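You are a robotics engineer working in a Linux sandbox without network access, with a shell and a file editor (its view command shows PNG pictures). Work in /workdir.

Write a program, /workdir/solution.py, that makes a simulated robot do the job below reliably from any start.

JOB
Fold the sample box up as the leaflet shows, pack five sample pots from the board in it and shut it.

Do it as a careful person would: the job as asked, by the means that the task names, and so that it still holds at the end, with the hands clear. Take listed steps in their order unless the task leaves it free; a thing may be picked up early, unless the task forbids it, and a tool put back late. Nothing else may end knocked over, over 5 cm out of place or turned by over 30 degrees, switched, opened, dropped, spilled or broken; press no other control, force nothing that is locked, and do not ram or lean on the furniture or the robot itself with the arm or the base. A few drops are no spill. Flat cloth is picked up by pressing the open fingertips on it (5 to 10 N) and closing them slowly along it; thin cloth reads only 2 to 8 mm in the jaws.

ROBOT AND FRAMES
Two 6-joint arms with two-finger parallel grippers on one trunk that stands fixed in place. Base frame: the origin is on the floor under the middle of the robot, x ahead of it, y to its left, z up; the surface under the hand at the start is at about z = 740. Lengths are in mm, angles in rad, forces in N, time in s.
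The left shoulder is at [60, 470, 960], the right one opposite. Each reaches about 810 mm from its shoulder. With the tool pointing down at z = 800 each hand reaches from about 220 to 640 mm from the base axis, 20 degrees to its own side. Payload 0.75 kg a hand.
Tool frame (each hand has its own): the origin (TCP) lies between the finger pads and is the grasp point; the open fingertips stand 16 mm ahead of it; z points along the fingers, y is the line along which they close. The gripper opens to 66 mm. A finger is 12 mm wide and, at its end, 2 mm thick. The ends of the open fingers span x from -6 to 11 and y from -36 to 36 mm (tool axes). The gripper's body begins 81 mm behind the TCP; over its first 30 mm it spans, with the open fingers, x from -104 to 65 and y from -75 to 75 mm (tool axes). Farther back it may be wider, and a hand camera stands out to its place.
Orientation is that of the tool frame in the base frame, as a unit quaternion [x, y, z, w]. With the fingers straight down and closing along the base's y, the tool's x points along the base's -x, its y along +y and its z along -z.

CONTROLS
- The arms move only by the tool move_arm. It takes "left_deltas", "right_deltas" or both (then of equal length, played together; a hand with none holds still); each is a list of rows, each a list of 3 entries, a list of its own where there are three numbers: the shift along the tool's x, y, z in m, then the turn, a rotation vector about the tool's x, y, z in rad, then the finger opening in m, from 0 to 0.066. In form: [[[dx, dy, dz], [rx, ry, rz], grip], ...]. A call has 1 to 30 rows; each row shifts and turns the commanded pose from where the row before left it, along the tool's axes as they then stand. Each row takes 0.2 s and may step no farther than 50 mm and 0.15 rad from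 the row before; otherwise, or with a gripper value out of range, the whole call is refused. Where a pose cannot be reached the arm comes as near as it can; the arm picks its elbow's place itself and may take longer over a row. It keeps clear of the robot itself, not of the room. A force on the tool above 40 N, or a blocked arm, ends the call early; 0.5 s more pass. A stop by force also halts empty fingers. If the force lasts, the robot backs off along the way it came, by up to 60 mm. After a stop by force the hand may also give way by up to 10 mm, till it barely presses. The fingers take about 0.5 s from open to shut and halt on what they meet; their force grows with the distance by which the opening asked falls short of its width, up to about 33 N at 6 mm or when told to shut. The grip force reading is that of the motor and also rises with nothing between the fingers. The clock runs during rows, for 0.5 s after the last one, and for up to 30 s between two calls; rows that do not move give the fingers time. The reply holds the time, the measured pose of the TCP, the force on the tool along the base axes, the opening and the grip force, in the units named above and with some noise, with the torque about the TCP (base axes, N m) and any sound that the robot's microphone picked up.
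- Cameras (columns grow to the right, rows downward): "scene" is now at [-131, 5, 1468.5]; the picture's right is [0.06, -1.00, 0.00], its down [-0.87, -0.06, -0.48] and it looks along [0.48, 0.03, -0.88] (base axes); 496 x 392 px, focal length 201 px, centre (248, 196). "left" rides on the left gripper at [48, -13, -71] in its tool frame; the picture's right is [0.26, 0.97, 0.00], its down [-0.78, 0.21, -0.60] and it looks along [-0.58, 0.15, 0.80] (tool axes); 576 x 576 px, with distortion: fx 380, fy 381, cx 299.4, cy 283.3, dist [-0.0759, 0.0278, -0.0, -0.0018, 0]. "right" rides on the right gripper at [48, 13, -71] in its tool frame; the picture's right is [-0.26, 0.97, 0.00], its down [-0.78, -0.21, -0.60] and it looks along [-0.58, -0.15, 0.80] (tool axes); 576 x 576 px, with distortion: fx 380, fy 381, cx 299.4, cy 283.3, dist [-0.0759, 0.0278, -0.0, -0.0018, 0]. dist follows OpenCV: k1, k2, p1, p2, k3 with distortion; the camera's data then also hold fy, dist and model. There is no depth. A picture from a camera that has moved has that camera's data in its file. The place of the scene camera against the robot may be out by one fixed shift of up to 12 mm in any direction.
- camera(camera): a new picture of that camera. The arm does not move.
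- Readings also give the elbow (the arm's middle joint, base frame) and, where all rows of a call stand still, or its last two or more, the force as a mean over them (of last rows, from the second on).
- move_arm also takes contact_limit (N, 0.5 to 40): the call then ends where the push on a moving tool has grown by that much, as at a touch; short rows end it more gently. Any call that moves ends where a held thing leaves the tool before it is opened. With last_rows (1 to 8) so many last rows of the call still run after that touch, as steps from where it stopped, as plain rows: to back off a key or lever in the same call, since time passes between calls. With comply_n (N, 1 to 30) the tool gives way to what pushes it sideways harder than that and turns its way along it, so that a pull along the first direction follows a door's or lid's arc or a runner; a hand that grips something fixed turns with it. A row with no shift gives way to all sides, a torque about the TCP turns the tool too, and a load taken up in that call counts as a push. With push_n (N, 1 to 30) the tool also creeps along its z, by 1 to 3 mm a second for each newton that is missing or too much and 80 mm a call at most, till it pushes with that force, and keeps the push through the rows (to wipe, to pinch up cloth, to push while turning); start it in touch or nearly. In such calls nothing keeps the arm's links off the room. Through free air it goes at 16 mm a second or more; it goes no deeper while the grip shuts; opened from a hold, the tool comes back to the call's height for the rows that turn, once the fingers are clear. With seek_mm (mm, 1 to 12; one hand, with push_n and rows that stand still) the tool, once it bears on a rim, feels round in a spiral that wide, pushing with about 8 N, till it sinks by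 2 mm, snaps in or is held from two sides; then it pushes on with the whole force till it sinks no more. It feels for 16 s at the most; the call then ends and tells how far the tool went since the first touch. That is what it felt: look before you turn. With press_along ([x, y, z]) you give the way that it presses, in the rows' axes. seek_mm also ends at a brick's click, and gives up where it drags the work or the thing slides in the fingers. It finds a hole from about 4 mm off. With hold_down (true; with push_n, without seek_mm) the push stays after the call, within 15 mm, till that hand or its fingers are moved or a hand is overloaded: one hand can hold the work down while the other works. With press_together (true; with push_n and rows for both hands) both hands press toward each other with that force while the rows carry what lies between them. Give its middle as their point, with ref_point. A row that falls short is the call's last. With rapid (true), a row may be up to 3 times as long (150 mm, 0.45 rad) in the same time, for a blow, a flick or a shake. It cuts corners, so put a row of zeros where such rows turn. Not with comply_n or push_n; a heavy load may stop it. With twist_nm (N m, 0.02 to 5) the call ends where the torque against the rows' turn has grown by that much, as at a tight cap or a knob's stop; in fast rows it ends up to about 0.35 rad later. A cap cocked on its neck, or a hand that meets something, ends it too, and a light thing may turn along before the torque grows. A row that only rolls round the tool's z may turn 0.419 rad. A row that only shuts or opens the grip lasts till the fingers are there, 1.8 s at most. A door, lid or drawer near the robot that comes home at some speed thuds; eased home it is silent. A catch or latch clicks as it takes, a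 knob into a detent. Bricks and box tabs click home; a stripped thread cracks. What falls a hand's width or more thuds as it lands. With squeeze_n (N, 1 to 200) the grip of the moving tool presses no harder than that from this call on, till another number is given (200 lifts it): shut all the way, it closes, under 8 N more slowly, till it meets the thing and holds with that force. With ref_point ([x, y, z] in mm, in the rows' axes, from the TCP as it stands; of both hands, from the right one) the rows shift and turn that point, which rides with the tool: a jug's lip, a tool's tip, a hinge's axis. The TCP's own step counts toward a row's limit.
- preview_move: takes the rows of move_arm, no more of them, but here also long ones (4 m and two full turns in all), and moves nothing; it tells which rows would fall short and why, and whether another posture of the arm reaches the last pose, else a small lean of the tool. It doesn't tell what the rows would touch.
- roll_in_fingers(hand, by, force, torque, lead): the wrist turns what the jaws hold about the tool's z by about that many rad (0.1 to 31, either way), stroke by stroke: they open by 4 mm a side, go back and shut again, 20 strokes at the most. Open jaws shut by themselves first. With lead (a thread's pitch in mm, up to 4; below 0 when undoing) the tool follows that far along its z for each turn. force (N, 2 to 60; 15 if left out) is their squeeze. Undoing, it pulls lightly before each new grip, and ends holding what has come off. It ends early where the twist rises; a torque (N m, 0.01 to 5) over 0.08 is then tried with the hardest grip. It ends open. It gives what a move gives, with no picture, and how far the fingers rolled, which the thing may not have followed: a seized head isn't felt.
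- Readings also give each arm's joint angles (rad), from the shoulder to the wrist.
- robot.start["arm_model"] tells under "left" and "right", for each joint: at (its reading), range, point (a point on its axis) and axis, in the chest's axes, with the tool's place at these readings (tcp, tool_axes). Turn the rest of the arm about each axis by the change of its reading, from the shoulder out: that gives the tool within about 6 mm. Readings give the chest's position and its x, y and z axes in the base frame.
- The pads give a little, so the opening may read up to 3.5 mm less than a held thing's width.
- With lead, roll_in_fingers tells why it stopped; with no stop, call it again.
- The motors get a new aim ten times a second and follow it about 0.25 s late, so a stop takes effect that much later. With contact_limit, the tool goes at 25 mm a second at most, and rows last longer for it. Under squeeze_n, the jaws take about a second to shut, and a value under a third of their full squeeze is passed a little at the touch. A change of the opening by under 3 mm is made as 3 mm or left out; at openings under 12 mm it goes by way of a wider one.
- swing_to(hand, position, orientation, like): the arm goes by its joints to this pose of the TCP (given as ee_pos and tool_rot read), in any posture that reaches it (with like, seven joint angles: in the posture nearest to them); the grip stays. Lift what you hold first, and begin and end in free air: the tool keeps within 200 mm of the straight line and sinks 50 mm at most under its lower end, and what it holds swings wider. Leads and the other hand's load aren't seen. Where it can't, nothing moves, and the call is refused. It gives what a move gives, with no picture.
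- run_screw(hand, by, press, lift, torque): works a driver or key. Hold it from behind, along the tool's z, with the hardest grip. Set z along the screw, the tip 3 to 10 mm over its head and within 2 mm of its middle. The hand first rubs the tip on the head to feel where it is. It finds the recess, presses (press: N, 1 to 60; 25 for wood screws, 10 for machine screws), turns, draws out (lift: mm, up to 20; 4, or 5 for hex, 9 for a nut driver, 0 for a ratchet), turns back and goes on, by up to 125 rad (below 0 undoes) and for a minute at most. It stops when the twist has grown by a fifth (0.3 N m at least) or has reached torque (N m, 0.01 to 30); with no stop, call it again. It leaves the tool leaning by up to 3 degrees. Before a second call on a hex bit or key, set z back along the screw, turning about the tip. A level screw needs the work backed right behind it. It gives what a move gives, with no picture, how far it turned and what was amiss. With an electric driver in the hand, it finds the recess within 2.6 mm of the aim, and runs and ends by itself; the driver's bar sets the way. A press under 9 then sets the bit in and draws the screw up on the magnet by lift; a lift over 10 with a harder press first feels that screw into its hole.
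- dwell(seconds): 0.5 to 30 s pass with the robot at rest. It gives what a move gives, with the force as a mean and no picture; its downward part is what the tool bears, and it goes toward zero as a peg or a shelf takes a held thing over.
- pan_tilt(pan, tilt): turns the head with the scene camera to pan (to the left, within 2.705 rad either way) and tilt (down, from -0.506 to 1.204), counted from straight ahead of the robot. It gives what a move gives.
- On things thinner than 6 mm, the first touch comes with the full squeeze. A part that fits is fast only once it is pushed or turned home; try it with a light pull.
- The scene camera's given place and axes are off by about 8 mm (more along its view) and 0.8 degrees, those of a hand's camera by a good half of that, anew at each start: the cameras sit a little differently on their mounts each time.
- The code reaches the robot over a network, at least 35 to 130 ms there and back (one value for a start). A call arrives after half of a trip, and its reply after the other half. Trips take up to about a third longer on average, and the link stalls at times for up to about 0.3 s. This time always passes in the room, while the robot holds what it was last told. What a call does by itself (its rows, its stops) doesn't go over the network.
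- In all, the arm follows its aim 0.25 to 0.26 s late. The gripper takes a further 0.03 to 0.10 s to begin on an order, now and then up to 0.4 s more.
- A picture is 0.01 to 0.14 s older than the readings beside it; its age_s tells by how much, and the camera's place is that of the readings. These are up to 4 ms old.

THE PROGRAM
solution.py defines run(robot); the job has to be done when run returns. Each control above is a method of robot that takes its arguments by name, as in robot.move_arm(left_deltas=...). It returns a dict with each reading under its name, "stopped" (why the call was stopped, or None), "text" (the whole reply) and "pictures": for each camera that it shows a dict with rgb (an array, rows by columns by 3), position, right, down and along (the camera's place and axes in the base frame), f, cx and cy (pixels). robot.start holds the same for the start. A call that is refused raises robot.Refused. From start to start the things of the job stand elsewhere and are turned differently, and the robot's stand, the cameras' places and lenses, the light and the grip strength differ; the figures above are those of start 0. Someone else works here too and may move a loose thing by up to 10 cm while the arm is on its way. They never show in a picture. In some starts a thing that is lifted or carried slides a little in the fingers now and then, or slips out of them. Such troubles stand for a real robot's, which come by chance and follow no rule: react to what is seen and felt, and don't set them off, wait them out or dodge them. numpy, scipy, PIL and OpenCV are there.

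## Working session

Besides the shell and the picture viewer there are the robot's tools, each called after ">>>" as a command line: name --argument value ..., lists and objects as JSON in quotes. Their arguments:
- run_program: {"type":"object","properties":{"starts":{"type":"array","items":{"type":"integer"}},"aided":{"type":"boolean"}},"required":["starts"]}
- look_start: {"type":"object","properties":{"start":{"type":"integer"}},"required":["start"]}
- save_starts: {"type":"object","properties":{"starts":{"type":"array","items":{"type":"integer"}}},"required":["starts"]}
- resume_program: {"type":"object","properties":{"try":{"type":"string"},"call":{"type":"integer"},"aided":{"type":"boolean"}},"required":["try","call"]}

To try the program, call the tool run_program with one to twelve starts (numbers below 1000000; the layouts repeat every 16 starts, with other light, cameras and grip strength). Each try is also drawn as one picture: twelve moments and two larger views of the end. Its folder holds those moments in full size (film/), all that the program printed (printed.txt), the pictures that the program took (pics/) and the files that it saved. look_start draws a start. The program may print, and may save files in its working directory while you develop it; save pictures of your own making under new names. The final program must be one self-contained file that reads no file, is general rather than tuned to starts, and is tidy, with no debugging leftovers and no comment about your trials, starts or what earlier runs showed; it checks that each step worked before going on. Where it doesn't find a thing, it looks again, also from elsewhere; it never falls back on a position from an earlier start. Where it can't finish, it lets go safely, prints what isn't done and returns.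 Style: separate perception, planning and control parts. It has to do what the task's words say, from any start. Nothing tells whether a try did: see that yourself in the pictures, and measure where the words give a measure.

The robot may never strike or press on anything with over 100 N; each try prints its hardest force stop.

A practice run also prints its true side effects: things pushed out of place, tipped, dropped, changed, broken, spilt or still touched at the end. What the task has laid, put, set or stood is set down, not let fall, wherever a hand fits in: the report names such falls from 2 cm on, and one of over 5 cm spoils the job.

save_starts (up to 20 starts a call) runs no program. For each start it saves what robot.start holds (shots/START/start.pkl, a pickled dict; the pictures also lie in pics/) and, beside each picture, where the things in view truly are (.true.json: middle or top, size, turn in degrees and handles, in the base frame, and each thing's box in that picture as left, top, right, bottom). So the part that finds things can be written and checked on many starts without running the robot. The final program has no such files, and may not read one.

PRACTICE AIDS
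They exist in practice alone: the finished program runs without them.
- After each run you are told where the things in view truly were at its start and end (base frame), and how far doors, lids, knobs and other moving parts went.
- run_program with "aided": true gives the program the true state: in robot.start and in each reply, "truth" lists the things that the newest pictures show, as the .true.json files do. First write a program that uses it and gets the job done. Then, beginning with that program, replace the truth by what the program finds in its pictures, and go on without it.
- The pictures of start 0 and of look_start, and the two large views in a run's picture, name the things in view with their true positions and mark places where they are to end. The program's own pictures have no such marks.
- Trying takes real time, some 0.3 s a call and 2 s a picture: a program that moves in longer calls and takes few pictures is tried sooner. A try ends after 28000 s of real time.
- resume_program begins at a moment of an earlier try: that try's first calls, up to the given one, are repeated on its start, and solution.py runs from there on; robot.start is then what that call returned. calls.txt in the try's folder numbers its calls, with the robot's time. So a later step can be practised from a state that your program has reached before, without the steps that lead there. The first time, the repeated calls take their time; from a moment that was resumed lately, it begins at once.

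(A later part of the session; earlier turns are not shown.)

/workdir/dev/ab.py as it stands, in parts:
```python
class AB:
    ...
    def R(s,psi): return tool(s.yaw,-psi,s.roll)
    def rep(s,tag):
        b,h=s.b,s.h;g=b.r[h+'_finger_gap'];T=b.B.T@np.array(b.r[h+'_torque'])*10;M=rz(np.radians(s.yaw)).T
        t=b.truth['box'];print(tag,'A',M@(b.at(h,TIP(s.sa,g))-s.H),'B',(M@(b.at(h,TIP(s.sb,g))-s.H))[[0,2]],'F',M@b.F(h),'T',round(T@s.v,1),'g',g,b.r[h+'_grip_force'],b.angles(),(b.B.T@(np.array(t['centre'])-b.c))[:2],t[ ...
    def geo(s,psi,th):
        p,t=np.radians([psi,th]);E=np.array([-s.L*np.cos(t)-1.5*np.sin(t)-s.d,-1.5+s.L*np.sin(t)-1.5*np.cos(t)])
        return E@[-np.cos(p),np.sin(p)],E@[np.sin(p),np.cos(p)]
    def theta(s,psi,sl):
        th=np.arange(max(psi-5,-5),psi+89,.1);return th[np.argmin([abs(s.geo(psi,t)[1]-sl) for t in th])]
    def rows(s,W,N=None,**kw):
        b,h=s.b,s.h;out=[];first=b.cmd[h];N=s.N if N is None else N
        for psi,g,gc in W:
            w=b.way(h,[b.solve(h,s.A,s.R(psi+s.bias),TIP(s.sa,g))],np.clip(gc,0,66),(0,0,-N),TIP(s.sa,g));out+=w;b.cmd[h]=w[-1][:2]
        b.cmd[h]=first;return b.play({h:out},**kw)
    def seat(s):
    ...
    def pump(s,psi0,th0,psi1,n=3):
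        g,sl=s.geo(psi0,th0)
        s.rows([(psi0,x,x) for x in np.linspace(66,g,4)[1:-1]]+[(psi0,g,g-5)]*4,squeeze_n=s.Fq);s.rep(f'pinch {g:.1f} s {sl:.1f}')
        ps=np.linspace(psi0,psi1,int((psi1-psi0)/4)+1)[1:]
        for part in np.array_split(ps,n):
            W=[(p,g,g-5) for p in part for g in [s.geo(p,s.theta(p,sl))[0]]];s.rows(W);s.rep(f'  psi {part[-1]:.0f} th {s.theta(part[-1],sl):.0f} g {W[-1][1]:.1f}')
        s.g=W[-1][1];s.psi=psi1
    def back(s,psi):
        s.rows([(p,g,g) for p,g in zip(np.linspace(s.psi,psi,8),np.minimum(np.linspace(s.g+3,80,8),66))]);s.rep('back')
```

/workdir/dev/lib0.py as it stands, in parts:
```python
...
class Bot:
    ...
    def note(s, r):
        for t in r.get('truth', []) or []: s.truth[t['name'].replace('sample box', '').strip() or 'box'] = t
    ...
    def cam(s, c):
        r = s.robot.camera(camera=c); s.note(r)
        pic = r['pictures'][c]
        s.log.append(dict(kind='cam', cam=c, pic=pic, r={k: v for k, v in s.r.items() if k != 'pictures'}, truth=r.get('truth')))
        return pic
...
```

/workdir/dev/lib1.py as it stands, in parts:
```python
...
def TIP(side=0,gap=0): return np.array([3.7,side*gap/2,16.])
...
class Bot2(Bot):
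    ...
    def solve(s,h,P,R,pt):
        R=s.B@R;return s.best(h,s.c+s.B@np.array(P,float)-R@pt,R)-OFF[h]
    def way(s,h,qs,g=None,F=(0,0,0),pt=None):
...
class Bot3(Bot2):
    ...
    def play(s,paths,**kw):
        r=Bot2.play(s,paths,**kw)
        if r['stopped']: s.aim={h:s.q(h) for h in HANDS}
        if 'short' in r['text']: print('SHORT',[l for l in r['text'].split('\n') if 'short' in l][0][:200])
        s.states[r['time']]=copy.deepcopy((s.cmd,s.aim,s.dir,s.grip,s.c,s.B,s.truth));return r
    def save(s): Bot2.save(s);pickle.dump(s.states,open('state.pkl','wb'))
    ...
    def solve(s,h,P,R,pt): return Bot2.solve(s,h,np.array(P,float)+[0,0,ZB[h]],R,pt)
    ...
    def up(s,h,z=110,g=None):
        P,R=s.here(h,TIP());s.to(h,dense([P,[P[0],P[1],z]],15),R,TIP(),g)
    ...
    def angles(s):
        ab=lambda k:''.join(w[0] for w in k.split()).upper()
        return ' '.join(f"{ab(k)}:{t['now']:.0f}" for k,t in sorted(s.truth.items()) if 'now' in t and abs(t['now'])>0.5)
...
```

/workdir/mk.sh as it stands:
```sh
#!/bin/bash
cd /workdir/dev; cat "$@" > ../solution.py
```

>>> run_program --starts '[11]' --aided true

```text
start 11: the program ran to its end; ended at 35 s after 26 calls; force stops 0; side effects: sample box is still touched; picture: runs/020_start11/film.png
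truly, at the start (base frame, mm): sample box middle [327.0, 128.0, 741.0], turned -80.0 degrees; sample pot middle [309.0, -106.0, 761.0], turned 85.0 degrees; sample box inside top [329.0, 129.0, 743.0], turned -80.0 degrees; sample pot middle [311.0, -197.0, 761.0], turned 68.0 degrees; sample pot middle [235.0, -159.0, 761.0], turned 102.0 degrees; sample pot middle [387.0, -235.0, 761.0], turned 34.0 degrees; sample pot middle [385.0, -144.0, 761.0], turned 51.0 degrees; sample box right side middle [349.0, 4.0, 741.0], turned to 0.0 degrees (shut 90.0, open 0.0); sample box right back ear middle [446.0, 22.0, 741.0], turned to 0.0 degrees (shut 90.0, open 0.0); sample box right front ear middle [251.0, -13.0, 741.0], turned to -0.0 degrees (shut 90.0, open 0.0); sample box back wall middle [424.0, 146.0, 741.0], turned to -0.0 degrees (shut 90.0, open 0.0); sample box front wall middle [230.0, 111.0, 741.0], turned to -0.0 degrees (shut 90.0, open 0.0); sample box right lid wing middle [540.0, 49.0, 741.0], turned to 0.0 degrees (shut 90.0, open 0.0); board middle [329.0, -161.0, 744.0], turned 64.0 degrees; sample box lid middle [516.0, 162.0, 741.0], turned to 0.0 degrees (shut 90.0, open 0.0); sample box left side middle [305.0, 253.0, 741.0], turned to 0.0 degrees (shut 90.0, open 0.0)
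truly, at the end (base frame, mm): sample box middle [327.0, 126.0, 741.0], turned -81.0 degrees; sample pot middle [308.0, -108.0, 761.0], turned 85.0 degrees; sample box inside top [329.0, 126.0, 743.0], turned -81.0 degrees; sample pot middle [311.0, -198.0, 761.0], turned 68.0 degrees; sample pot middle [235.0, -161.0, 761.0], turned 102.0 degrees; sample pot middle [388.0, -236.0, 761.0], turned 34.0 degrees; sample pot middle [385.0, -145.0, 761.0], turned 51.0 degrees; sample box left side middle [307.0, 248.0, 752.0], turned to 24.2 degrees (shut 90.0, open 0.0); sample box left back ear middle [404.0, 264.0, 752.0], turned to 0.0 degrees (shut 90.0, open 0.0); sample box left front ear middle [208.0, 232.0, 752.0], turned to 0.0 degrees (shut 90.0, open 0.0); sample box back wall middle [425.0, 142.0, 742.0], turned to 0.0 degrees (shut 90.0, open 0.0); sample box front wall middle [230.0, 110.0, 742.0], turned to 0.2 degrees (shut 90.0, open 0.0); sample box left lid wing middle [501.0, 272.0, 742.0], turned to 0.0 degrees (shut 90.0, open 0.0); sample box lid middle [517.0, 157.0, 742.0], turned to -0.0 degrees (shut 90.0, open 0.0); sample box right side middle [348.0, 1.0, 742.0], turned to 0.0 degrees (shut 90.0, open 0.0); sample box right back ear middle [445.0, 17.0, 742.0], turned to 0.0 degrees (shut 90.0, open 0.0)
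truly, parts that move: sample box right side turns from 90 (shut) to 0 (open) degrees: 0 at the start, 0 to 0 on the way, 0 at the end; sample box right back ear turns from 90 (shut) to 0 (open) degrees: 0 at the start, 0 to 0 on the way, 0 at the end; sample box right front ear turns from 90 (shut) to 0 (open) degrees: -0 at the start, -0 to -0 on the way, -0 at the end; sample box back wall turns from 90 (shut) to 0 (open) degrees: -0 at the start, -0 to -0 on the way, 0 at the end; sample box front wall turns from 90 (shut) to 0 (open) degrees: -0 at the start, -0 to 0.2 on the way, 0.2 at the end; sample box right lid wing turns from 90 (shut) to 0 (open) degrees: 0 at the start, 0 to 0 on the way, 0 at the end; sample box lid turns from 90 (shut) to 0 (open) degrees: 0 at the start, 0 to 0 on the way, -0 at the end; sample box left side turns from 90 (shut) to 0 (open) degrees: 0 at the start, 0 to 43.2 on the way, 24.2 at the end
seat -2.0 A [ 6.4 -0.4  2.5] B [-58.8  -0.1] F [-5.7 -5.3 21.9] T -8.0 g 65.3 0.0  [0. 0.] -80.0 t 13.0
pinch 56.2 s -0.5 A [ 5.5 -0.4  2.6] B [-50.1   0.6] F [-3.2 -1.8 21.3] T -6.2 g 55.6 13.9  [-1.   0.2] -80.0 t 14.8
  psi 10 th 15 g 55.7 A [ 5.8 -0.1  3. ] B [-48.3  13.2] F [-5.5 -3.4 25.4] T -8.5 g 55.1 12.1 LS:15 [-1.   0.2] -80.0 t 16.0
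  psi 23 th 29 g 54.8 A [6.2 0.5 3.5] B [-43.3  25.1] F [-5.4 -4.1 28.9] T -7.5 g 54.0 9.0 LS:30 [-1.   0.2] -80.0 t 17.4
  psi 36 th 43 g 53.7 A [4.7 1.2 4.3] B [-36.5  34.4] F [-4.  -1.8 26.3] T -5.6 g 51.0 5.7 LS:43 [-1.   0.2] -80.0 t 18.7
back A [ 3.7 -0.   2.7] B [-61.    5.8] F [-1.6 -0.  15.9] T -5.2 g 64.8 0.0 LS:16 [-1.   0.2] -80.0 t 20.9
pinch 54.9 s 9.0 A [ 3.4 -0.   2.8] B [-48.9   5.4] F [-8.5 -4.9 29.1] T -8.2 g 52.4 7.6 LS:17 [-2.   0.3] -80.0 t 22.6
  psi 22 th 39 g 53.3 A [3.8 0.8 3.5] B [-43.1  23. ] F [-5.4 -2.5 24.8] T -6.6 g 50.8 5.1 LS:39 [-1.   0.2] -80.0 t 24.3
STOP stopped in row 4 (left hand): the held thing left the tool; the commanded pose is now the measured one
  psi 38 th 57 g 51.6 A [0.6 0.9 4.9] B [-35.1  34.2] F [-0.5 -0.   2. ] T -1.3 g 46.2 0.1 LS:30 [ 1.  -0.2] -80.0 t 26.8
back A [4.6 0.7 2.5] B [-60.4   5.3] F [-0.1  2.3  7.6] T -2.6 g 65.1 0.1 LS:24 [4.1 0.3] -81.0 t 29.0
pinch 52.9 s 15.7 A [ 0.9 -0.   2.6] B [-45.2   4.7] F [-7.  -4.  20.7] T -4.7 g 46.2 0.1 LS:24 [ 2.  -0.3] -81.0 t 30.8
  psi 22 th 47 g 51.0 A [1.5 0.6 3.4] B [-40.7  20.8] F [-6.9 -3.7 18.2] T -4.4 g 45.6 0.0 LS:38 [ 2.  -0.3] -81.0 t 32.4
  psi 38 th 65 g 49.0 A [3.2 1.5 4.3] B [-30.9  31.6] F [-6.6 -1.8 17.6] T -2.0 g 43.7 0.1 LS:24 [ 2.  -0.3] -81.0 t 34.4
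```

```bash
cd /workdir; python3 - <<'E'
s=open('dev/ab.py').read()
s=s.replace("[(psi0,g,g-5)]*4","[(psi0,g,g-11)]*4").replace("W=[(p,g,g-5) for","W=[(p,g,g-11) for").replace("s.g=W[-1][1];s.psi=psi1","s.g=W[-1][1];s.psi=psi1;s.th=s.theta(psi1,sl)")
s+='''    def finish(s,n=3):
        ths=np.linspace(s.th,s.psi+90,13)[1:]
        for part in np.array_split(ths,n):
            W=[(s.psi,g,g-8) for t in part for g in [abs(s.geo(s.psi,t)[0])]];s.rows(W);s.rep(f'  close th {part[-1]:.0f} g {W[-1][1]:.1f}')
        s.g=W[-1][1]
'''
open('dev/ab.py','w').write(s)
E
cat > dev/e10.py <<'E'
def run(robot):
    b=Bot3(robot);h='left'
    try:
        a=AB(b,h,(-101.5,0),0,-90,49.3,N=18);a.seat();a.pump(-2.6,0,42,1)
        for k in range(2):
            a.back(-1);a.pump(-1,b.truth['left side']['now'],42-k*4,2)
        a.finish()
        b.cam('left')
        a.rows([(p,g,g) for p,g in zip(np.linspace(a.psi,0,10),np.linspace(a.g+6,25,10))]);a.rep('back')
        b.up(h);a.rep('up')
    finally: b.save()
E
./mk.sh lib0.py lib1.py ab.py e10.py
```

```text
(no output)
```

>>> run_program --starts '[11]' --aided true

```text
start 11: the program ran to its end; ended at 43 s after 29 calls; force stops 1, the hardest at 40 N; side effects: none; picture: runs/021_start11/film.png
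truly, at the start (base frame, mm): sample box middle [327.0, 128.0, 741.0], turned -80.0 degrees; sample pot middle [309.0, -106.0, 761.0], turned 85.0 degrees; sample box inside top [329.0, 129.0, 743.0], turned -80.0 degrees; sample pot middle [311.0, -197.0, 761.0], turned 68.0 degrees; sample pot middle [235.0, -159.0, 761.0], turned 102.0 degrees; sample pot middle [387.0, -235.0, 761.0], turned 34.0 degrees; sample pot middle [385.0, -144.0, 761.0], turned 51.0 degrees; sample box right side middle [349.0, 4.0, 741.0], turned to 0.0 degrees (shut 90.0, open 0.0); sample box right back ear middle [446.0, 22.0, 741.0], turned to 0.0 degrees (shut 90.0, open 0.0); sample box right front ear middle [251.0, -13.0, 741.0], turned to -0.0 degrees (shut 90.0, open 0.0); sample box back wall middle [424.0, 146.0, 741.0], turned to -0.0 degrees (shut 90.0, open 0.0); sample box front wall middle [230.0, 111.0, 741.0], turned to -0.0 degrees (shut 90.0, open 0.0); sample box right lid wing middle [540.0, 49.0, 741.0], turned to 0.0 degrees (shut 90.0, open 0.0); board middle [329.0, -161.0, 744.0], turned 64.0 degrees; sample box lid middle [516.0, 162.0, 741.0], turned to 0.0 degrees (shut 90.0, open 0.0); sample box left side middle [305.0, 253.0, 741.0], turned to 0.0 degrees (shut 90.0, open 0.0)
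truly, at the end (base frame, mm): sample box middle [327.0, 124.0, 742.0], turned -82.0 degrees; sample pot middle [308.0, -107.0, 761.0], turned 85.0 degrees; sample box inside top [329.0, 124.0, 743.0], turned -82.0 degrees; sample pot middle [311.0, -198.0, 761.0], turned 68.0 degrees; sample pot middle [235.0, -160.0, 761.0], turned 102.0 degrees; sample pot middle [388.0, -235.0, 761.0], turned 34.0 degrees; sample pot middle [385.0, -145.0, 761.0], turned 51.0 degrees; sample box left side middle [310.0, 238.0, 762.0], turned to 55.9 degrees (shut 90.0, open 0.0); sample box left back ear middle [407.0, 252.0, 762.0], turned to -0.0 degrees (shut 90.0, open 0.0); sample box left front ear middle [211.0, 223.0, 762.0], turned to -0.1 degrees (shut 90.0, open 0.0); sample box back wall middle [425.0, 138.0, 742.0], turned to 0.0 degrees (shut 90.0, open 0.0); sample box front wall middle [229.0, 109.0, 742.0], turned to -0.2 degrees (shut 90.0, open 0.0); sample box left lid wing middle [503.0, 267.0, 742.0], turned to 1.1 degrees (shut 90.0, open 0.0); sample box lid middle [517.0, 152.0, 742.0], turned to 0.0 degrees (shut 90.0, open 0.0); sample box right side middle [346.0, -1.0, 742.0], turned to 0.0 degrees (shut 90.0, open 0.0); sample box right back ear middle [443.0, 13.0, 742.0], turned to 0.3 degrees (shut 90.0, open 0.0)
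truly, parts that move: sample box right side turns from 90 (shut) to 0 (open) degrees: 0 at the start, 0 to 0 on the way, 0 at the end; sample box right back ear turns from 90 (shut) to 0 (open) degrees: 0 at the start, 0 to 0.3 on the way, 0.3 at the end; sample box right front ear turns from 90 (shut) to 0 (open) degrees: -0 at the start, -0 to -0 on the way, -0 at the end; sample box back wall turns from 90 (shut) to 0 (open) degrees: -0 at the start, -0 to -0 on the way, 0 at the end; sample box front wall turns from 90 (shut) to 0 (open) degrees: -0 at the start, -0.2 to -0 on the way, -0.2 at the end; sample box right lid wing turns from 90 (shut) to 0 (open) degrees: 0 at the start, 0 to 0 on the way, 0 at the end; sample box lid turns from 90 (shut) to 0 (open) degrees: 0 at the start, 0 to 0 on the way, 0 at the end; sample box left side turns from 90 (shut) to 0 (open) degrees: 0 at the start, 0 to 109.4 on the way, 55.9 at the end
seat -2.0 A [ 6.  -0.3  2.4] B [-59.6   0.1] F [-4.  -2.6 16.3] T -6.4 g 65.6 0.1  [0. 0.] -80.0 t 12.9
pinch 55.6 s -0.5 A [ 4.5 -0.3  2.5] B [-50.3   0.4] F [-3.4 -2.5 19.7] T -6.6 g 54.8 10.1  [-1.   0.2] -80.0 t 14.7
  psi 42 th 49 g 52.7 A [-1.7  1.7  4.9] B [-34.9  36.2] F [-5.3 -1.9 23.6] T -2.9 g 45.6 10.8 LS:46 [-1.   0.2] -80.0 t 17.8
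back A [-1.2  0.5  2.2] B [-65.7   2.7] F [-6.4 -0.2 19.1] T -4.8 g 64.5 0.1 LS:18 [0. 0.] -80.0 t 20.0
pinch 53.4 s 13.1 A [-1.7  0.5  2.5] B [-46.5   2.3] F [-8.6 -4.3 27.8] T -7.2 g 44.8 10.2 LS:18 [0. 0.] -80.0 t 21.8
  psi 20 th 42 g 51.7 A [-1.3  1.3  3.4] B [-42.2  19.5] F [-6.4 -3.3 23.9] T -5.9 g 44.0 10.6 LS:40 [0. 0.] -80.0 t 23.9
  psi 42 th 66 g 49.4 A [0.2 2.1 4.7] B [-31.7  34.4] F [-6.2 -0.5 23.7] T -3.9 g 43.5 10.2 LS:62 [0. 0.] -80.0 t 26.1
back A [0.4 0.8 2.6] B [-64.4   2.7] F [-5.3 -0.7 20. ] T -6.1 g 64.8 0.0 LS:28 [0. 0.] -80.0 t 28.3
pinch 50.1 s 21.2 A [-0.5  1.   2.8] B [-42.4   2.6] F [-9.2 -5.4 31.8] T -7.0 g 41.9 8.1 LS:28 [-1.   0.2] -80.0 t 30.1
  psi 21 th 53 g 47.9 A [0.1 1.7 3.5] B [-38.   18.2] F [-4.2 -2.7 23.2] T -4.7 g 40.8 9.1 LS:51 [0. 0.] -80.0 t 31.7
  psi 38 th 72 g 45.8 A [0.2 2.5 4.7] B [-30.4  29.2] F [-5.  -0.4 24.1] T -3.4 g 39.2 9.9 LS:68 [0. 0.] -80.0 t 33.1
  close th 91 g 35.1 A [0.4 2.6 4.7] B [-29.9  29.5] F [-9.1 -3.4 28.4] T -3.2 g 39.2 9.8 LS:69 [0. 0.] -80.0 t 34.5
STOP stopped in row 4 (left hand): the force on the tool passed its limit at 40 N (the readings are from after the stop); the commanded pose is now the mea
  close th 109 g 21.2 A [0.2 2.7 6.5] B [-27.8  30.2] F [-0.3 -0.   8.5] T -3.0 g 36.7 7.0 LS:72 [0. 0.] -80.0 t 35.9
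  close th 128 g 5.5 A [6.3 5.5 4.1] B [-4.3 12.5] F [-7.  -2.4 23.6] T -1.1 g 13.5 0.1 LS:108 [ 3.9 -0.7] -81.0 t 37.3
back A [4.7 1.5 2.3] B [-20.7   2.3] F [2.6 4.2 4.5] T -0.0 g 25.4 0.0 LS:57 [ 3.8 -1.7] -81.0 t 40.4
up A [  6.    2.8 114.8] B [-19.7 114.4] F [ 0.7 -0.4 -3.1] T -0.5 g 25.7 0.1 LLW:1 LS:56 [ 3.9 -0.7] -82.0 t 42.8
```

```bash
cd /workdir; cat >> dev/ab.py <<'E'
    def pt(s,r,th,t=0):
        a=np.radians(th);return s.H+s.u*(-r*np.cos(a)+t*np.sin(a))+np.array([0,0,1.5+r*np.sin(a)+t*np.cos(a)])
    def turn(s,W,**kw):
        b,h=s.b,s.h;out=[];first=b.cmd[h]
        for P,psi,g in W:
            w=b.way(h,[b.solve(h,P,s.R(psi+s.bias),TIP())],g);out+=w;b.cmd[h]=w[-1][:2]
        b.cmd[h]=first;return b.play({h:out},**kw)
    def fork(s,th,beta=30,g=34):
        E=s.pt(s.L,th,-1.5);be=np.radians(beta);w=-s.u*np.sin(be)+np.array([0,0,np.cos(be)]);e=s.u*np.cos(be)+np.array([0,0,np.sin(be)])
        Eb=E-e*3;Bt=Eb-w*(Eb[2]-3)/w[2];C=Bt+e*g/2
        s.turn([(C+w*40,-beta,g),(C+w*25,-beta,g),(C+w*12,-beta,g),(C+w*4,-beta,g),(C,-beta,g)]);s.rep('fork')
        s.r=s.L-np.linalg.norm(E-Bt)/np.cos(np.radians(90-beta-th))*.9;C1=s.pt(s.r,90-beta)
        s.turn([(C+(C1-C)*f,-beta,max(0,g*(1-f*1.2))) for f in np.linspace(0,1,8)[1:]]+[(C1,-beta,0)]*2,squeeze_n=25);s.rep(f'shut r {s.r:.1f}');s.th=90-beta
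    def rot(s,th,g=0):
        s.turn([(s.pt(s.r,t),t-90,g) for t in np.linspace(s.th,th,int(abs(th-s.th)/6)+2)[1:]]);s.th=th;s.rep(f'rot {th}')
E
cat > dev/e10.py <<'E'
def run(robot):
    b=Bot3(robot);h='left'
    try:
        a=AB(b,h,(-101.5,0),0,-90,49.3,d=5,N=18);a.seat();a.pump(-2.6,0,45,1)
        a.back(0);a.rows([(0,66,66)]*2,N=0);b.up(h,35);th=b.truth['left side']['now']
        a.fork(th);a.rot(95)
        for dw in (0,5,25):
            if dw: r=robot.dwell(seconds=dw);b.note(r);b.r=r;a.rep('dwell')
            a.rot(68);a.rot(67,30);a.rot(68,0);a.rot(95)
        for k in range(3): a.rot(68);a.rot(95)
        a.rot(68);a.rot(67,30);a.rot(68,0)
        a.rot(128);a.rot(95);a.rot(94,25);b.up(h);a.rep('up')
    finally: b.save()
E
./mk.sh lib0.py lib1.py ab.py e10.py
```

```text
(no output)
```

>>> run_program --starts '[11]' --aided true

```text
start 11: the program ran to its end; ended at 111 s after 47 calls; force stops 0; side effects: none; picture: runs/022_start11/film.png
truly, at the start (base frame, mm): sample box middle [327.0, 128.0, 741.0], turned -80.0 degrees; sample pot middle [309.0, -106.0, 761.0], turned 85.0 degrees; sample box inside top [329.0, 129.0, 743.0], turned -80.0 degrees; sample pot middle [311.0, -197.0, 761.0], turned 68.0 degrees; sample pot middle [235.0, -159.0, 761.0], turned 102.0 degrees; sample pot middle [387.0, -235.0, 761.0], turned 34.0 degrees; sample pot middle [385.0, -144.0, 761.0], turned 51.0 degrees; sample box right side middle [349.0, 4.0, 741.0], turned to 0.0 degrees (shut 90.0, open 0.0); sample box right back ear middle [446.0, 22.0, 741.0], turned to 0.0 degrees (shut 90.0, open 0.0); sample box right front ear middle [251.0, -13.0, 741.0], turned to -0.0 degrees (shut 90.0, open 0.0); sample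 box back wall middle [424.0, 146.0, 741.0], turned to -0.0 degrees (shut 90.0, open 0.0); sample box front wall middle [230.0, 111.0, 741.0], turned to -0.0 degrees (shut 90.0, open 0.0); sample box right lid wing middle [540.0, 49.0, 741.0], turned to 0.0 degrees (shut 90.0, open 0.0); board middle [329.0, -161.0, 744.0], turned 64.0 degrees; sample box lid middle [516.0, 162.0, 741.0], turned to 0.0 degrees (shut 90.0, open 0.0); sample box left side middle [305.0, 253.0, 741.0], turned to 0.0 degrees (shut 90.0, open 0.0)
truly, at the end (base frame, mm): sample box middle [327.0, 124.0, 742.0], turned -79.0 degrees; sample pot middle [307.0, -110.0, 761.0], turned 86.0 degrees; sample box inside top [329.0, 124.0, 743.0], turned -79.0 degrees; sample pot middle [312.0, -201.0, 761.0], turned 69.0 degrees; sample pot middle [235.0, -164.0, 761.0], turned 103.0 degrees; sample pot middle [389.0, -237.0, 761.0], turned 35.0 degrees; sample pot middle [384.0, -146.0, 761.0], turned 52.0 degrees; sample box left side middle [306.0, 234.0, 764.0], turned to 63.5 degrees (shut 90.0, open 0.0); sample box left back ear middle [403.0, 252.0, 763.0], turned to 0.0 degrees (shut 90.0, open 0.0); sample box left front ear middle [208.0, 216.0, 763.0], turned to 0.0 degrees (shut 90.0, open 0.0); sample box back wall middle [424.0, 142.0, 742.0], turned to -0.0 degrees (shut 90.0, open 0.0); sample box front wall middle [230.0, 105.0, 742.0], turned to 0.0 degrees (shut 90.0, open 0.0); sample box left lid wing middle [498.0, 273.0, 742.0], turned to 0.1 degrees (shut 90.0, open 0.0); sample box lid middle [516.0, 159.0, 741.0], turned to 0.0 degrees (shut 90.0, open 0.0); sample box right side middle [351.0, 0.0, 742.0], turned to 0.5 degrees (shut 90.0, open 0.0); sample box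 right back ear middle [447.0, 18.0, 742.0], turned to 0.9 degrees (shut 90.0, open 0.0)
truly, parts that move: sample box right side turns from 90 (shut) to 0 (open) degrees: 0 at the start, 0 to 0.6 on the way, 0.5 at the end; sample box right back ear turns from 90 (shut) to 0 (open) degrees: 0 at the start, 0 to 0.9 on the way, 0.9 at the end; sample box right front ear turns from 90 (shut) to 0 (open) degrees: -0 at the start, -0 to -0 on the way, -0 at the end; sample box back wall turns from 90 (shut) to 0 (open) degrees: -0 at the start, -0.3 to 0.4 on the way, -0 at the end; sample box front wall turns from 90 (shut) to 0 (open) degrees: -0 at the start, -0 to 0.2 on the way, 0 at the end; sample box right lid wing turns from 90 (shut) to 0 (open) degrees: 0 at the start, 0 to 0 on the way, 0 at the end; sample box lid turns from 90 (shut) to 0 (open) degrees: 0 at the start, -0.3 to 0.1 on the way, 0 at the end; sample box left side turns from 90 (shut) to 0 (open) degrees: 0 at the start, 0 to 126.8 on the way, 63.5 at the end
9 -1.3] T -0.5 g 1.9 27.6 LS:67 RBE:1 RS:1 [ 2.  -0.3] -80.0 t 45.3
rot 67 A [ 1.6 -0.1 38.8] B [-26.   27.1] F [ 2.3  1.7 -0.7] T 0.2 g 30.0 0.1 LS:53 RBE:1 RS:1 [ 2.  -0.3] -80.0 t 46.1
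rot 68 A [-11.1   3.2  34. ] B [-12.9  33.2] F [0.3 1.4 1.1] T -0.5 g 1.9 24.7 LS:67 RBE:1 RS:1 [2.5 2.6] -81.0 t 47.4
rot 95 A [ 6.2  2.5 37. ] B [ 4.3 37.2] F [-2.  -2.2  9.2] T -1.7 g 1.9 24.7 LS:93 RBE:1 RS:1 [3.5 2.4] -80.0 t 49.8
dwell A [ 7.1  2.5 36.9] B [ 5.2 37. ] F [-2.1 -1.4  8.7] T -1.2 g 1.9 24.7 LS:94 RBE:1 RS:1 [3.5 2.4] -80.0 t 75.3
rot 68 A [-11.6   0.4  34. ] B [-13.4  33.3] F [2.  3.6 0.8] T -0.8 g 1.9 25.1 LS:67 RBE:1 RS:1 [ 2.  -0.3] -80.0 t 77.7
rot 67 A [ 1.6  0.3 39.6] B [-26.   27.8] F [ 1.4  1.9 -0.8] T 0.1 g 30.0 0.2 LS:55 RBE:1 RS:1 [ 2.  -0.3] -80.0 t 79.0
rot 68 A [-11.3   2.7  35. ] B [-13.1  34.3] F [ 0.   0.1 -0.6] T -1.2 g 1.9 23.1 LS:66 RBE:1 [2.5 2.6] -80.0 t 80.2
rot 95 A [ 6.5  2.2 38.3] B [ 4.6 38.4] F [-1.4 -1.7 10.3] T -2.3 g 1.9 23.2 LS:93 RBE:1 [4.5 2.3] -80.0 t 82.7
rot 68 A [-10.6   1.4  35.1] B [-12.4  34.4] F [0.9 2.8 1.5] T -0.7 g 1.9 23.0 LS:67 RBE:1 [3.5 2.4] -80.0 t 85.3
rot 95 A [ 6.   1.5 37.9] B [ 4.1 38.1] F [-3.5 -3.7 12.9] T -1.1 g 1.9 23.4 LS:94 RBE:1 [2.1 0.6] -80.0 t 87.7
rot 68 A [-11.8   1.   35. ] B [-13.6  34.3] F [ 2.3  2.2 -0.2] T -0.5 g 1.9 23.6 LS:67 RBE:1 [2.1 0.6] -80.0 t 90.0
rot 95 A [ 5.9  1.7 38.1] B [ 4.  38.3] F [-4.4 -1.9 10.4] T -2.0 g 1.9 22.7 LS:93 RBE:1 [3.3 1.4] -80.0 t 92.5
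rot 68 A [-11.8   1.   34.9] B [-13.5  34.2] F [3.1 3.3 0.9] T -1.2 g 1.9 22.7 LS:66 RBE:1 [3.1 0.5] -80.0 t 95.0
rot 95 A [ 5.5  1.3 38.2] B [ 3.7 38.4] F [-2.3 -1.3  8. ] T -1.5 g 1.9 23.3 LS:93 RBE:1 [3.1 0.5] -80.0 t 97.4
rot 68 A [-11.5   0.9  34.9] B [-13.3  34.2] F [1.  2.3 1.9] T -0.6 g 1.9 23.4 LS:67 RBE:1 [3.1 0.5] -80.0 t 99.8
rot 67 A [ 0.7  0.  40.1] B [-26.8  28.2] F [ 1.7  1.8 -0.1] T 0.2 g 30.0 0.1 LS:55 RBE:1 [3.1 0.5] -80.0 t 101.0
rot 68 A [-10.8   2.7  36. ] B [-12.8  35.2] F [ 0.5 -0.1 -0.1] T -1.3 g 2.2 26.4 LS:65 RBE:1 [5.3 1.1] -80.0 t 102.3
rot 128 A [24.1  2.8 32.7] B [22.6 33.8] F [ 1.4 -0.  10.9] T -0.7 g 1.9 25.3 LS:127 RBE:1 [-1.2 -0.8] -80.0 t 105.9
rot 95 A [ 3.   0.6 39.3] B [ 1.2 39.4] F [-0.2 -0.1  6.6] T 1.9 g 1.9 25.6 LS:96 RBE:1 [-1.2 -0.8] -80.0 t 107.7
rot 94 A [13.7 -0.7 35.7] B [-11.3  37.4] F [ 2.1  2.5 -0.5] T 0.8 g 25.1 0.5 LS:74 RBE:1 [ 3.9 -0.7] -79.0 t 109.4
up A [ 13.2  -0.5 108. ] B [-11.5 109.6] F [ 1.1  0.1 -2.6] T -0.6 g 24.8 0.1 LS:64 RBE:1 [ 3.9 -0.7] -79.0 t 111.1
```

```bash
cd /workdir; head -14 runs/022*/printed.txt | cut -c1-170; echo; cat runs/014*/printed.txt | cut -c1-150 | head -70
```

```text
seat -2.5 A [ 3.8 -0.2  2.1] B [-61.7  -0.5] F [-2.8 -3.7 18.4] T -6.3 g 65.6 0.1  [0. 0.] -80.0 t 12.1
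pinch 53.4 s -0.6 A [ 2.5 -0.3  2.5] B [-50.3  -0.1] F [-4.4 -2.4 22.5] T -7.7 g 52.9 11.3  [-2.   0.3] -80.0 t 13.8
  psi 45 th 51 g 51.0 A [-1.5  2.2  4.9] B [-33.5  37.8] F [-5.1 -2.6 25.6] T -2.1 g 45.9 10.4 LS:48 [-2.   0.3] -80.0 t 17.0
back A [-2.1  0.4  2.3] B [-66.9   2.8] F [-3.8  1.4 16.8] T -4.9 g 64.8 0.1 LS:19 [-1.2 -0.8] -80.0 t 19.3
fork A [-15.1   1.4  19. ] B [-44.1   2.3] F [-2.4 -1.6  1.8] T -0.5 g 33.5 0.0 LS:19 [-1.2 -0.8] -80.0 t 25.0
shut r 33.1 A [-15.1   2.4  30.9] B [-17.   29.8] F [-0.2  0.6 -2.4] T -1.7 g 2.2 27.1 LS:56 [3.1 0.5] -81.0 t 27.4
rot 95 A [ 4.5  0.7 35. ] B [ 2.6 35.2] F [-2.5 -1.5  1.2] T -2.2 g 1.9 27.1 LS:92 RBE:1 RS:1 [ 1.8 -1.3] -80.0 t 30.5
rot 68 A [-11.9  -1.   32. ] B [-13.7  31.3] F [ 2.1  2.4 -2.7] T 0.1 g 1.9 26.4 LS:67 RBE:1 RS:1 [ 0.3 -4.1] -81.0 t 32.9
rot 67 A [ 0.8 -0.4 37.7] B [-26.8  25.9] F [ 1.9  2.4 -1.7] T 0.1 g 30.0 0.0 LS:49 RBE:1 RS:1 [ 1.4 -3.3] -81.0 t 33.7
rot 68 A [-11.4   1.1  33.1] B [-13.4  32.3] F [-0.1 -0.1  0. ] T -0.8 g 2.2 21.2 LS:66 RBE:1 RS:1 [ 1.8 -1.3] -81.0 t 35.0
rot 95 A [ 5.2 -0.6 35.8] B [ 3.3 36. ] F [-2.  -2.9  2.8] T -2.5 g 1.9 28.3 LS:93 RBE:1 RS:1 [ 3.  -0.5] -80.0 t 37.3
dwell A [ 5.1 -0.1 35.8] B [ 3.2 35.9] F [-1.6 -2.   2.2] T -2.3 g 1.9 27.8 LS:93 RBE:1 RS:1 [ 2.  -0.3] -80.0 t 42.9
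rot 68 A [-11.1   0.5  33.2] B [-12.9  32.5] F [ 1.9  2.9 -1.3] T -0.5 g 1.9 27.6 LS:67 RBE:1 RS:1 [ 2.  -0.3] -80.0 t 45.3
rot 67 A [ 1.6 -0.1 38.8] B [-26.   27.1] F [ 2.3  1.7 -0.7] T 0.2 g 30.0 0.1 LS:53 RBE:1 RS:1 [ 2.  -0.3] -80.0 t 46.1

low l [-159.8    0.4    5.7] F [-1.1 -2.7  2.2] gap 65.9 {'left side': 9.6} [328.0, 127.0, 741.0] -80.0 0
in l [-146.     1.4    6.3] F [-4.2 -2.  -0.3] gap 65.9 {'left side': 12.6} [328.0, 127.0, 741.0] -80.0 0
50 l [-135.     1.3   28.5] F [-2.2  1.1 -5.8] gap 65.9 {'left side': 42.1} [328.0, 127.0, 741.0] -80.0 0
   back l [-142.5    0.2    7.8] F [ 0.4 -0.1  1.3] gap 65.9 {'left side': 18.3} [328.0, 127.0, 741.0] -80.0 0
90 l [-108.8    1.5   41.8] F [-4.8 -3.  -0.9] gap 65.9 {'left side': 82.7} [328.0, 127.0, 741.0] -80.0 0
   back l [-129.6   -0.3   32.9] F [-0.7  0.6  1. ] gap 65.9 {'left side': 50.6} [328.0, 127.0, 741.0] -80.0 0
110 l [-94.8   1.9  39.7] F [-5.8 -3.1  2.8] gap 65.9 {'left side': 103.8} [328.0, 127.0, 741.0] -80.0 0
   back l [-118.3    0.1   38.9] F [ 1.5  3.1 -3.4] gap 65.9 {'left side': 68.4} [328.0, 127.0, 741.0] -80.0 0
125 l [-83.9   3.6  37.6] F [-5.9 -1.5  4. ] gap 65.9 {'left side': 120.2} [328.0, 127.0, 741.0] -80.0 0
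   back l [-108.1   -1.    42.3] F [ 1.7  2.6 -3.4] gap 65.9 {'left side': 83.9} [328.0, 127.0, 741.0] -80.0 0
140 l [-75.8   2.6  31.8] F [-5.8 -3.   5.9] gap 65.9 {'left side': 134.9, 'left front ear': -0.6} [328.0, 127.0, 741.0] -80.0 0
   back l [-98.3  -1.5  41.9] F [ 1.2  2.4 -2.3] gap 65.9 {'left side': 98.3, 'left front ear': -1.3, 'left back ear': -1.3} [328.0, 127.0, 741.0] -80
155 l [-70.1   4.1  26.3] F [-13.8  -6.5  20. ] gap 65.9 {'left side': 146.9, 'left front ear': -25.5, 'left back ear': -25.4} [328.0, 127.0, 741.0] -
   back l [-88.2   0.1  41.5] F [ 1.5  1.9 -2.9] gap 65.9 {'left side': 112.1, 'left front ear': -13.6, 'left back ear': -13.6} [328.0, 127.0, 741.0] 
dwell l [-88.2   0.1  41.5] F [ 1.5  1.9 -2.9] gap 65.9 {'left side': 110.1, 'left front ear': -13.6, 'left back ear': -13.6} [328.0, 127.0, 741.0] -8
```

```bash
cd /workdir; cat dev/e6.py; ls runs/022*/ runs/022*/film
```

```text
def run(robot):
    b=Bot2(robot)
    try:
        Rl=tool(0,35,-90);pl=TIP(1,66)
        b.to('left',(-170,0,40),Rl,pl,66);b.sync('left',*b.cmd['left'])
        b.to('left',[(-160,0,z) for z in (25,15,9,6)],Rl,pl);b.rep('low','left',pl)
        b.to('left',[(-153,0,6),(-146,0,6.5),(-142,0,8)],Rl,pl);b.rep('in','left',pl)
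        def arc(a,r=40,t=-3): a=np.radians(a);return (-101.5-r*np.cos(a)+t*np.sin(a),0,1.5+r*np.sin(a)+t*np.cos(a)+2.5)
        last=10
        for top in (50,90,110,125,140,155):
            b.to('left',[arc(a) for a in np.arange(last,top+1,5)],Rl,pl);b.rep(top,'left',pl)
            last=top-40
            b.to('left',[arc(a) for a in np.arange(top,last-1,-10)],Rl,pl);b.rep('   back','left',pl)
        r=robot.dwell(seconds=20);b.note(r);b.rep('dwell','left',pl);b.cam('left');b.cam('scene')
    finally: b.save()
runs/022_start11/:
calls.txt
film
film.png
log.pkl
pics
printed.txt
solution.py
state.pkl

runs/022_start11/film:
00_0s.png
01_5s.png
02_17s.png
03_25s.png
04_31s.png
05_37s.png
06_50s.png
07_75s.png
08_83s.png
09_90s.png
10_106s.png
11_111s.png
```

```bash
cd /workdir; tail -8 runs/022*/calls.txt | cut -c1-150; cat > dev/e10.py <<'E'
def run(robot):
    b=Bot3(robot,prev=22);h='left'
    try:
        a=AB(b,h,(-101.5,0),0,-90,49.3,d=5,N=18);a.bias=-.15;a.r=35;a.th=128
        def dw(t): r=robot.dwell(seconds=t);b.note(r);b.r=r;print('   dwell',t,b.angles())
        for hold in (3,10,30):
            dw(hold);a.rot(90);a.rot(89,60);dw(.5);dw(2);dw(8);a.rot(88,30);a.rot(89,0);a.rot(128)
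        a.rot(90);a.rot(89,60);dw(2);dw(30);dw(30)
    finally: b.save()
E
./mk.sh lib0.py lib1.py ab.py e10.py
```

```text
40 97.4 s move_arm
41 99.8 s move_arm
42 101.0 s move_arm
43 102.3 s move_arm
44 105.9 s move_arm
45 107.7 s move_arm
46 109.4 s move_arm
47 111.1 s move_arm
```

>>> resume_program --try "022_start11" --call 44 --aided true

```text
start 11: the program ran to its end; ended at 278 s after 32 calls; force stops 0; side effects: sample box left front ear is still touched; picture: runs/023_start11/film.png
truly, at the start (base frame, mm): sample box middle [327.0, 128.0, 741.0], turned -80.0 degrees; sample pot middle [309.0, -106.0, 761.0], turned 85.0 degrees; sample box inside top [329.0, 129.0, 743.0], turned -80.0 degrees; sample pot middle [311.0, -197.0, 761.0], turned 68.0 degrees; sample pot middle [235.0, -159.0, 761.0], turned 102.0 degrees; sample pot middle [387.0, -235.0, 761.0], turned 34.0 degrees; sample pot middle [385.0, -144.0, 761.0], turned 51.0 degrees; sample box right side middle [349.0, 4.0, 741.0], turned to 0.0 degrees (shut 90.0, open 0.0); sample box right back ear middle [446.0, 22.0, 741.0], turned to 0.0 degrees (shut 90.0, open 0.0); sample box right front ear middle [251.0, -13.0, 741.0], turned to -0.0 degrees (shut 90.0, open 0.0); sample box back wall middle [424.0, 146.0, 741.0], turned to -0.0 degrees (shut 90.0, open 0.0); sample box front wall middle [230.0, 111.0, 741.0], turned to -0.0 degrees (shut 90.0, open 0.0); sample box right lid wing middle [540.0, 49.0, 741.0], turned to 0.0 degrees (shut 90.0, open 0.0); board middle [329.0, -161.0, 744.0], turned 64.0 degrees; sample box lid middle [516.0, 162.0, 741.0], turned to 0.0 degrees (shut 90.0, open 0.0); sample box left side middle [305.0, 253.0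, 741.0], turned to 0.0 degrees (shut 90.0, open 0.0)
truly, at the end (base frame, mm): sample box middle [322.0, 129.0, 742.0], turned -80.0 degrees; sample pot middle [307.0, -110.0, 761.0], turned 86.0 degrees; sample box inside top [324.0, 129.0, 743.0], turned -80.0 degrees; sample pot middle [312.0, -201.0, 761.0], turned 69.0 degrees; sample pot middle [235.0, -165.0, 761.0], turned 103.0 degrees; sample pot middle [389.0, -237.0, 761.0], turned 35.0 degrees; sample pot middle [384.0, -147.0, 761.0], turned 52.0 degrees; sample box left side middle [303.0, 234.0, 766.0], turned to 77.8 degrees (shut 90.0, open 0.0); sample box left back ear middle [400.0, 251.0, 765.0], turned to 0.0 degrees (shut 90.0, open 0.0); sample box left front ear middle [205.0, 216.0, 766.0], turned to 0.5 degrees (shut 90.0, open 0.0); sample box back wall middle [419.0, 146.0, 742.0], turned to -0.0 degrees (shut 90.0, open 0.0); sample box front wall middle [225.0, 111.0, 742.0], turned to 0.0 degrees (shut 90.0, open 0.0); sample box left lid wing middle [494.0, 277.0, 742.0], turned to 0.1 degrees (shut 90.0, open 0.0); sample box lid middle [511.0, 162.0, 741.0], turned to 0.0 degrees (shut 90.0, open 0.0); sample box right side middle [344.0, 4.0, 742.0], turned to 0.4 degrees (shut 90.0, open 0.0); sample box right back ear middle [441.0, 22.0, 742.0], turned to 0.7 degrees (shut 90.0, open 0.0)
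truly, parts that move: sample box right side turns from 90 (shut) to 0 (open) degrees: 0 at the start, 0 to 0.6 on the way, 0.4 at the end; sample box right back ear turns from 90 (shut) to 0 (open) degrees: 0 at the start, 0 to 0.9 on the way, 0.7 at the end; sample box right front ear turns from 90 (shut) to 0 (open) degrees: -0 at the start, -0 to -0 on the way, -0 at the end; sample box back wall turns from 90 (shut) to 0 (open) degrees: -0 at the start, -0.3 to 0.4 on the way, -0 at the end; sample box front wall turns from 90 (shut) to 0 (open) degrees: -0 at the start, -0 to 0.2 on the way, 0 at the end; sample box right lid wing turns from 90 (shut) to 0 (open) degrees: 0 at the start, 0 to 0 on the way, 0 at the end; sample box lid turns from 90 (shut) to 0 (open) degrees: 0 at the start, -0.3 to 0.1 on the way, 0 at the end; sample box left side turns from 90 (shut) to 0 (open) degrees: 0 at the start, 0 to 128 on the way, 77.8 at the end
resume 105.9 105.9
   dwell 3 LS:127 RBE:1
rot 90 A [-0.8  0.  39.6] B [-2.7 39.6] F [1.2 1.6 4.9] T 1.4 g 1.9 25.5 LS:90 RBE:1 [-2.3 -1.6] -80.0 t 111.4
rot 89 A [28.4 -2.3 37.4] B [-31.3  36.3] F [ 2.7  2.6 -2.5] T 0.5 g 59.7 0.1 LS:72 RBE:1 [-2.3 -1.6] -80.0 t 113.1
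   dwell 0.5 LS:72 RBE:1
   dwell 2 LS:72 RBE:1
   dwell 8 LS:72 RBE:1
rot 88 A [11.8 -1.6 36.3] B [-18.2  35.2] F [ 3.1  2.3 -2.1] T 0.9 g 30.0 0.2 LS:72 RBE:1 [-1.3 -1.8] -80.0 t 126.6
rot 89 A [-0.5  1.  38. ] B [-2.4 37.9] F [-2.  -1.3  2.1] T -1.6 g 1.9 28.0 LS:88 RBE:1 [0. 0.] -80.0 t 127.9
rot 128 A [22.9  1.7 31.5] B [21.4 32.7] F [-1.4 -1.1  6.4] T -1.3 g 1.9 27.9 LS:127 RBE:1 [-1.2 -0.8] -80.0 t 129.9
   dwell 10 LS:127 RBE:1
rot 90 A [ 0.8 -0.3 38. ] B [-1.1 38. ] F [2.1 1.  1.4] T 1.3 g 1.9 28.2 LS:90 RBE:1 [-0.2 -1. ] -80.0 t 142.4
rot 89 A [28.5 -0.9 35.8] B [-31.2  34.9] F [ 3.3  2.6 -2.4] T 0.9 g 59.7 0.0 LS:75 RBE:1 [-0.2 -1. ] -80.0 t 143.7
   dwell 0.5 LS:75 RBE:1
   dwell 2 LS:75 RBE:1
   dwell 8 LS:75 RBE:1
rot 88 A [12.1 -0.6 35.8] B [-17.9  34.7] F [ 0.6  1.3 -2.9] T -0.9 g 30.0 0.1 LS:75 RBE:1 [-0.2 -1. ] -80.0 t 157.2
rot 89 A [-0.7  1.3 36.8] B [-2.6 36.7] F [-1.2 -2.1  1.6] T -0.4 g 1.9 24.1 LS:89 RBE:1 [-1.   0.2] -80.0 t 158.4
rot 128 A [21.8  2.2 30.2] B [20.3 31.3] F [-1.8 -1.4  3.6] T -1.0 g 1.9 24.0 LS:127 RBE:1 [-2.1 -0.6] -80.0 t 160.4
   dwell 30 LS:128 RBE:1
rot 90 A [ 0.8 -0.5 36.9] B [-1.1 36.9] F [1.6 1.8 1.5] T 0.5 g 1.9 23.3 LS:90 RBE:1 [-0.3 -2. ] -80.0 t 193.0
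rot 89 A [28.  -2.2 35.3] B [-31.9  34.4] F [ 3.3  2.5 -2.2] T 1.1 g 59.9 0.1 LS:76 RBE:1 [-0.3 -2. ] -80.0 t 194.3
   dwell 0.5 LS:76 RBE:1
   dwell 2 LS:76 RBE:1
   dwell 8 LS:76 RBE:1
rot 88 A [12.1 -0.9 34.9] B [-17.8  33.8] F [ 3.5  2.1 -2.1] T 1.1 g 30.0 0.1 LS:76 RBE:1 [-0.3 -2. ] -80.0 t 207.7
rot 89 A [ 0.4  0.8 35.9] B [-1.5 35.9] F [-2.1 -2.3  0.9] T -1.1 g 1.9 25.5 LS:89 RBE:1 [ 0.8 -1.2] -80.0 t 209.0
rot 128 A [21.8  1.4 29.8] B [20.3 30.9] F [-2.6 -1.5  3.6] T -1.6 g 1.9 24.9 LS:127 RBE:1 [-1.5 -2.8] -80.0 t 211.0
rot 90 A [-0.7 -1.6 36.2] B [-2.6 36.2] F [ 3.2  2.3 -2.2] T 0.6 g 1.9 25.5 LS:90 RBE:1 [-1.9 -4.8] -80.0 t 212.9
rot 89 A [28.3 -2.1 36.9] B [-31.6  35.8] F [ 3.4  3.  -1.7] T 1.1 g 59.9 0.1 LS:78 RBE:1 [-1.9 -4.8] -80.0 t 214.7
   dwell 2 LS:78 RBE:1
   dwell 30 LS:78 RBE:1
   dwell 30 LS:78 RBE:1
```

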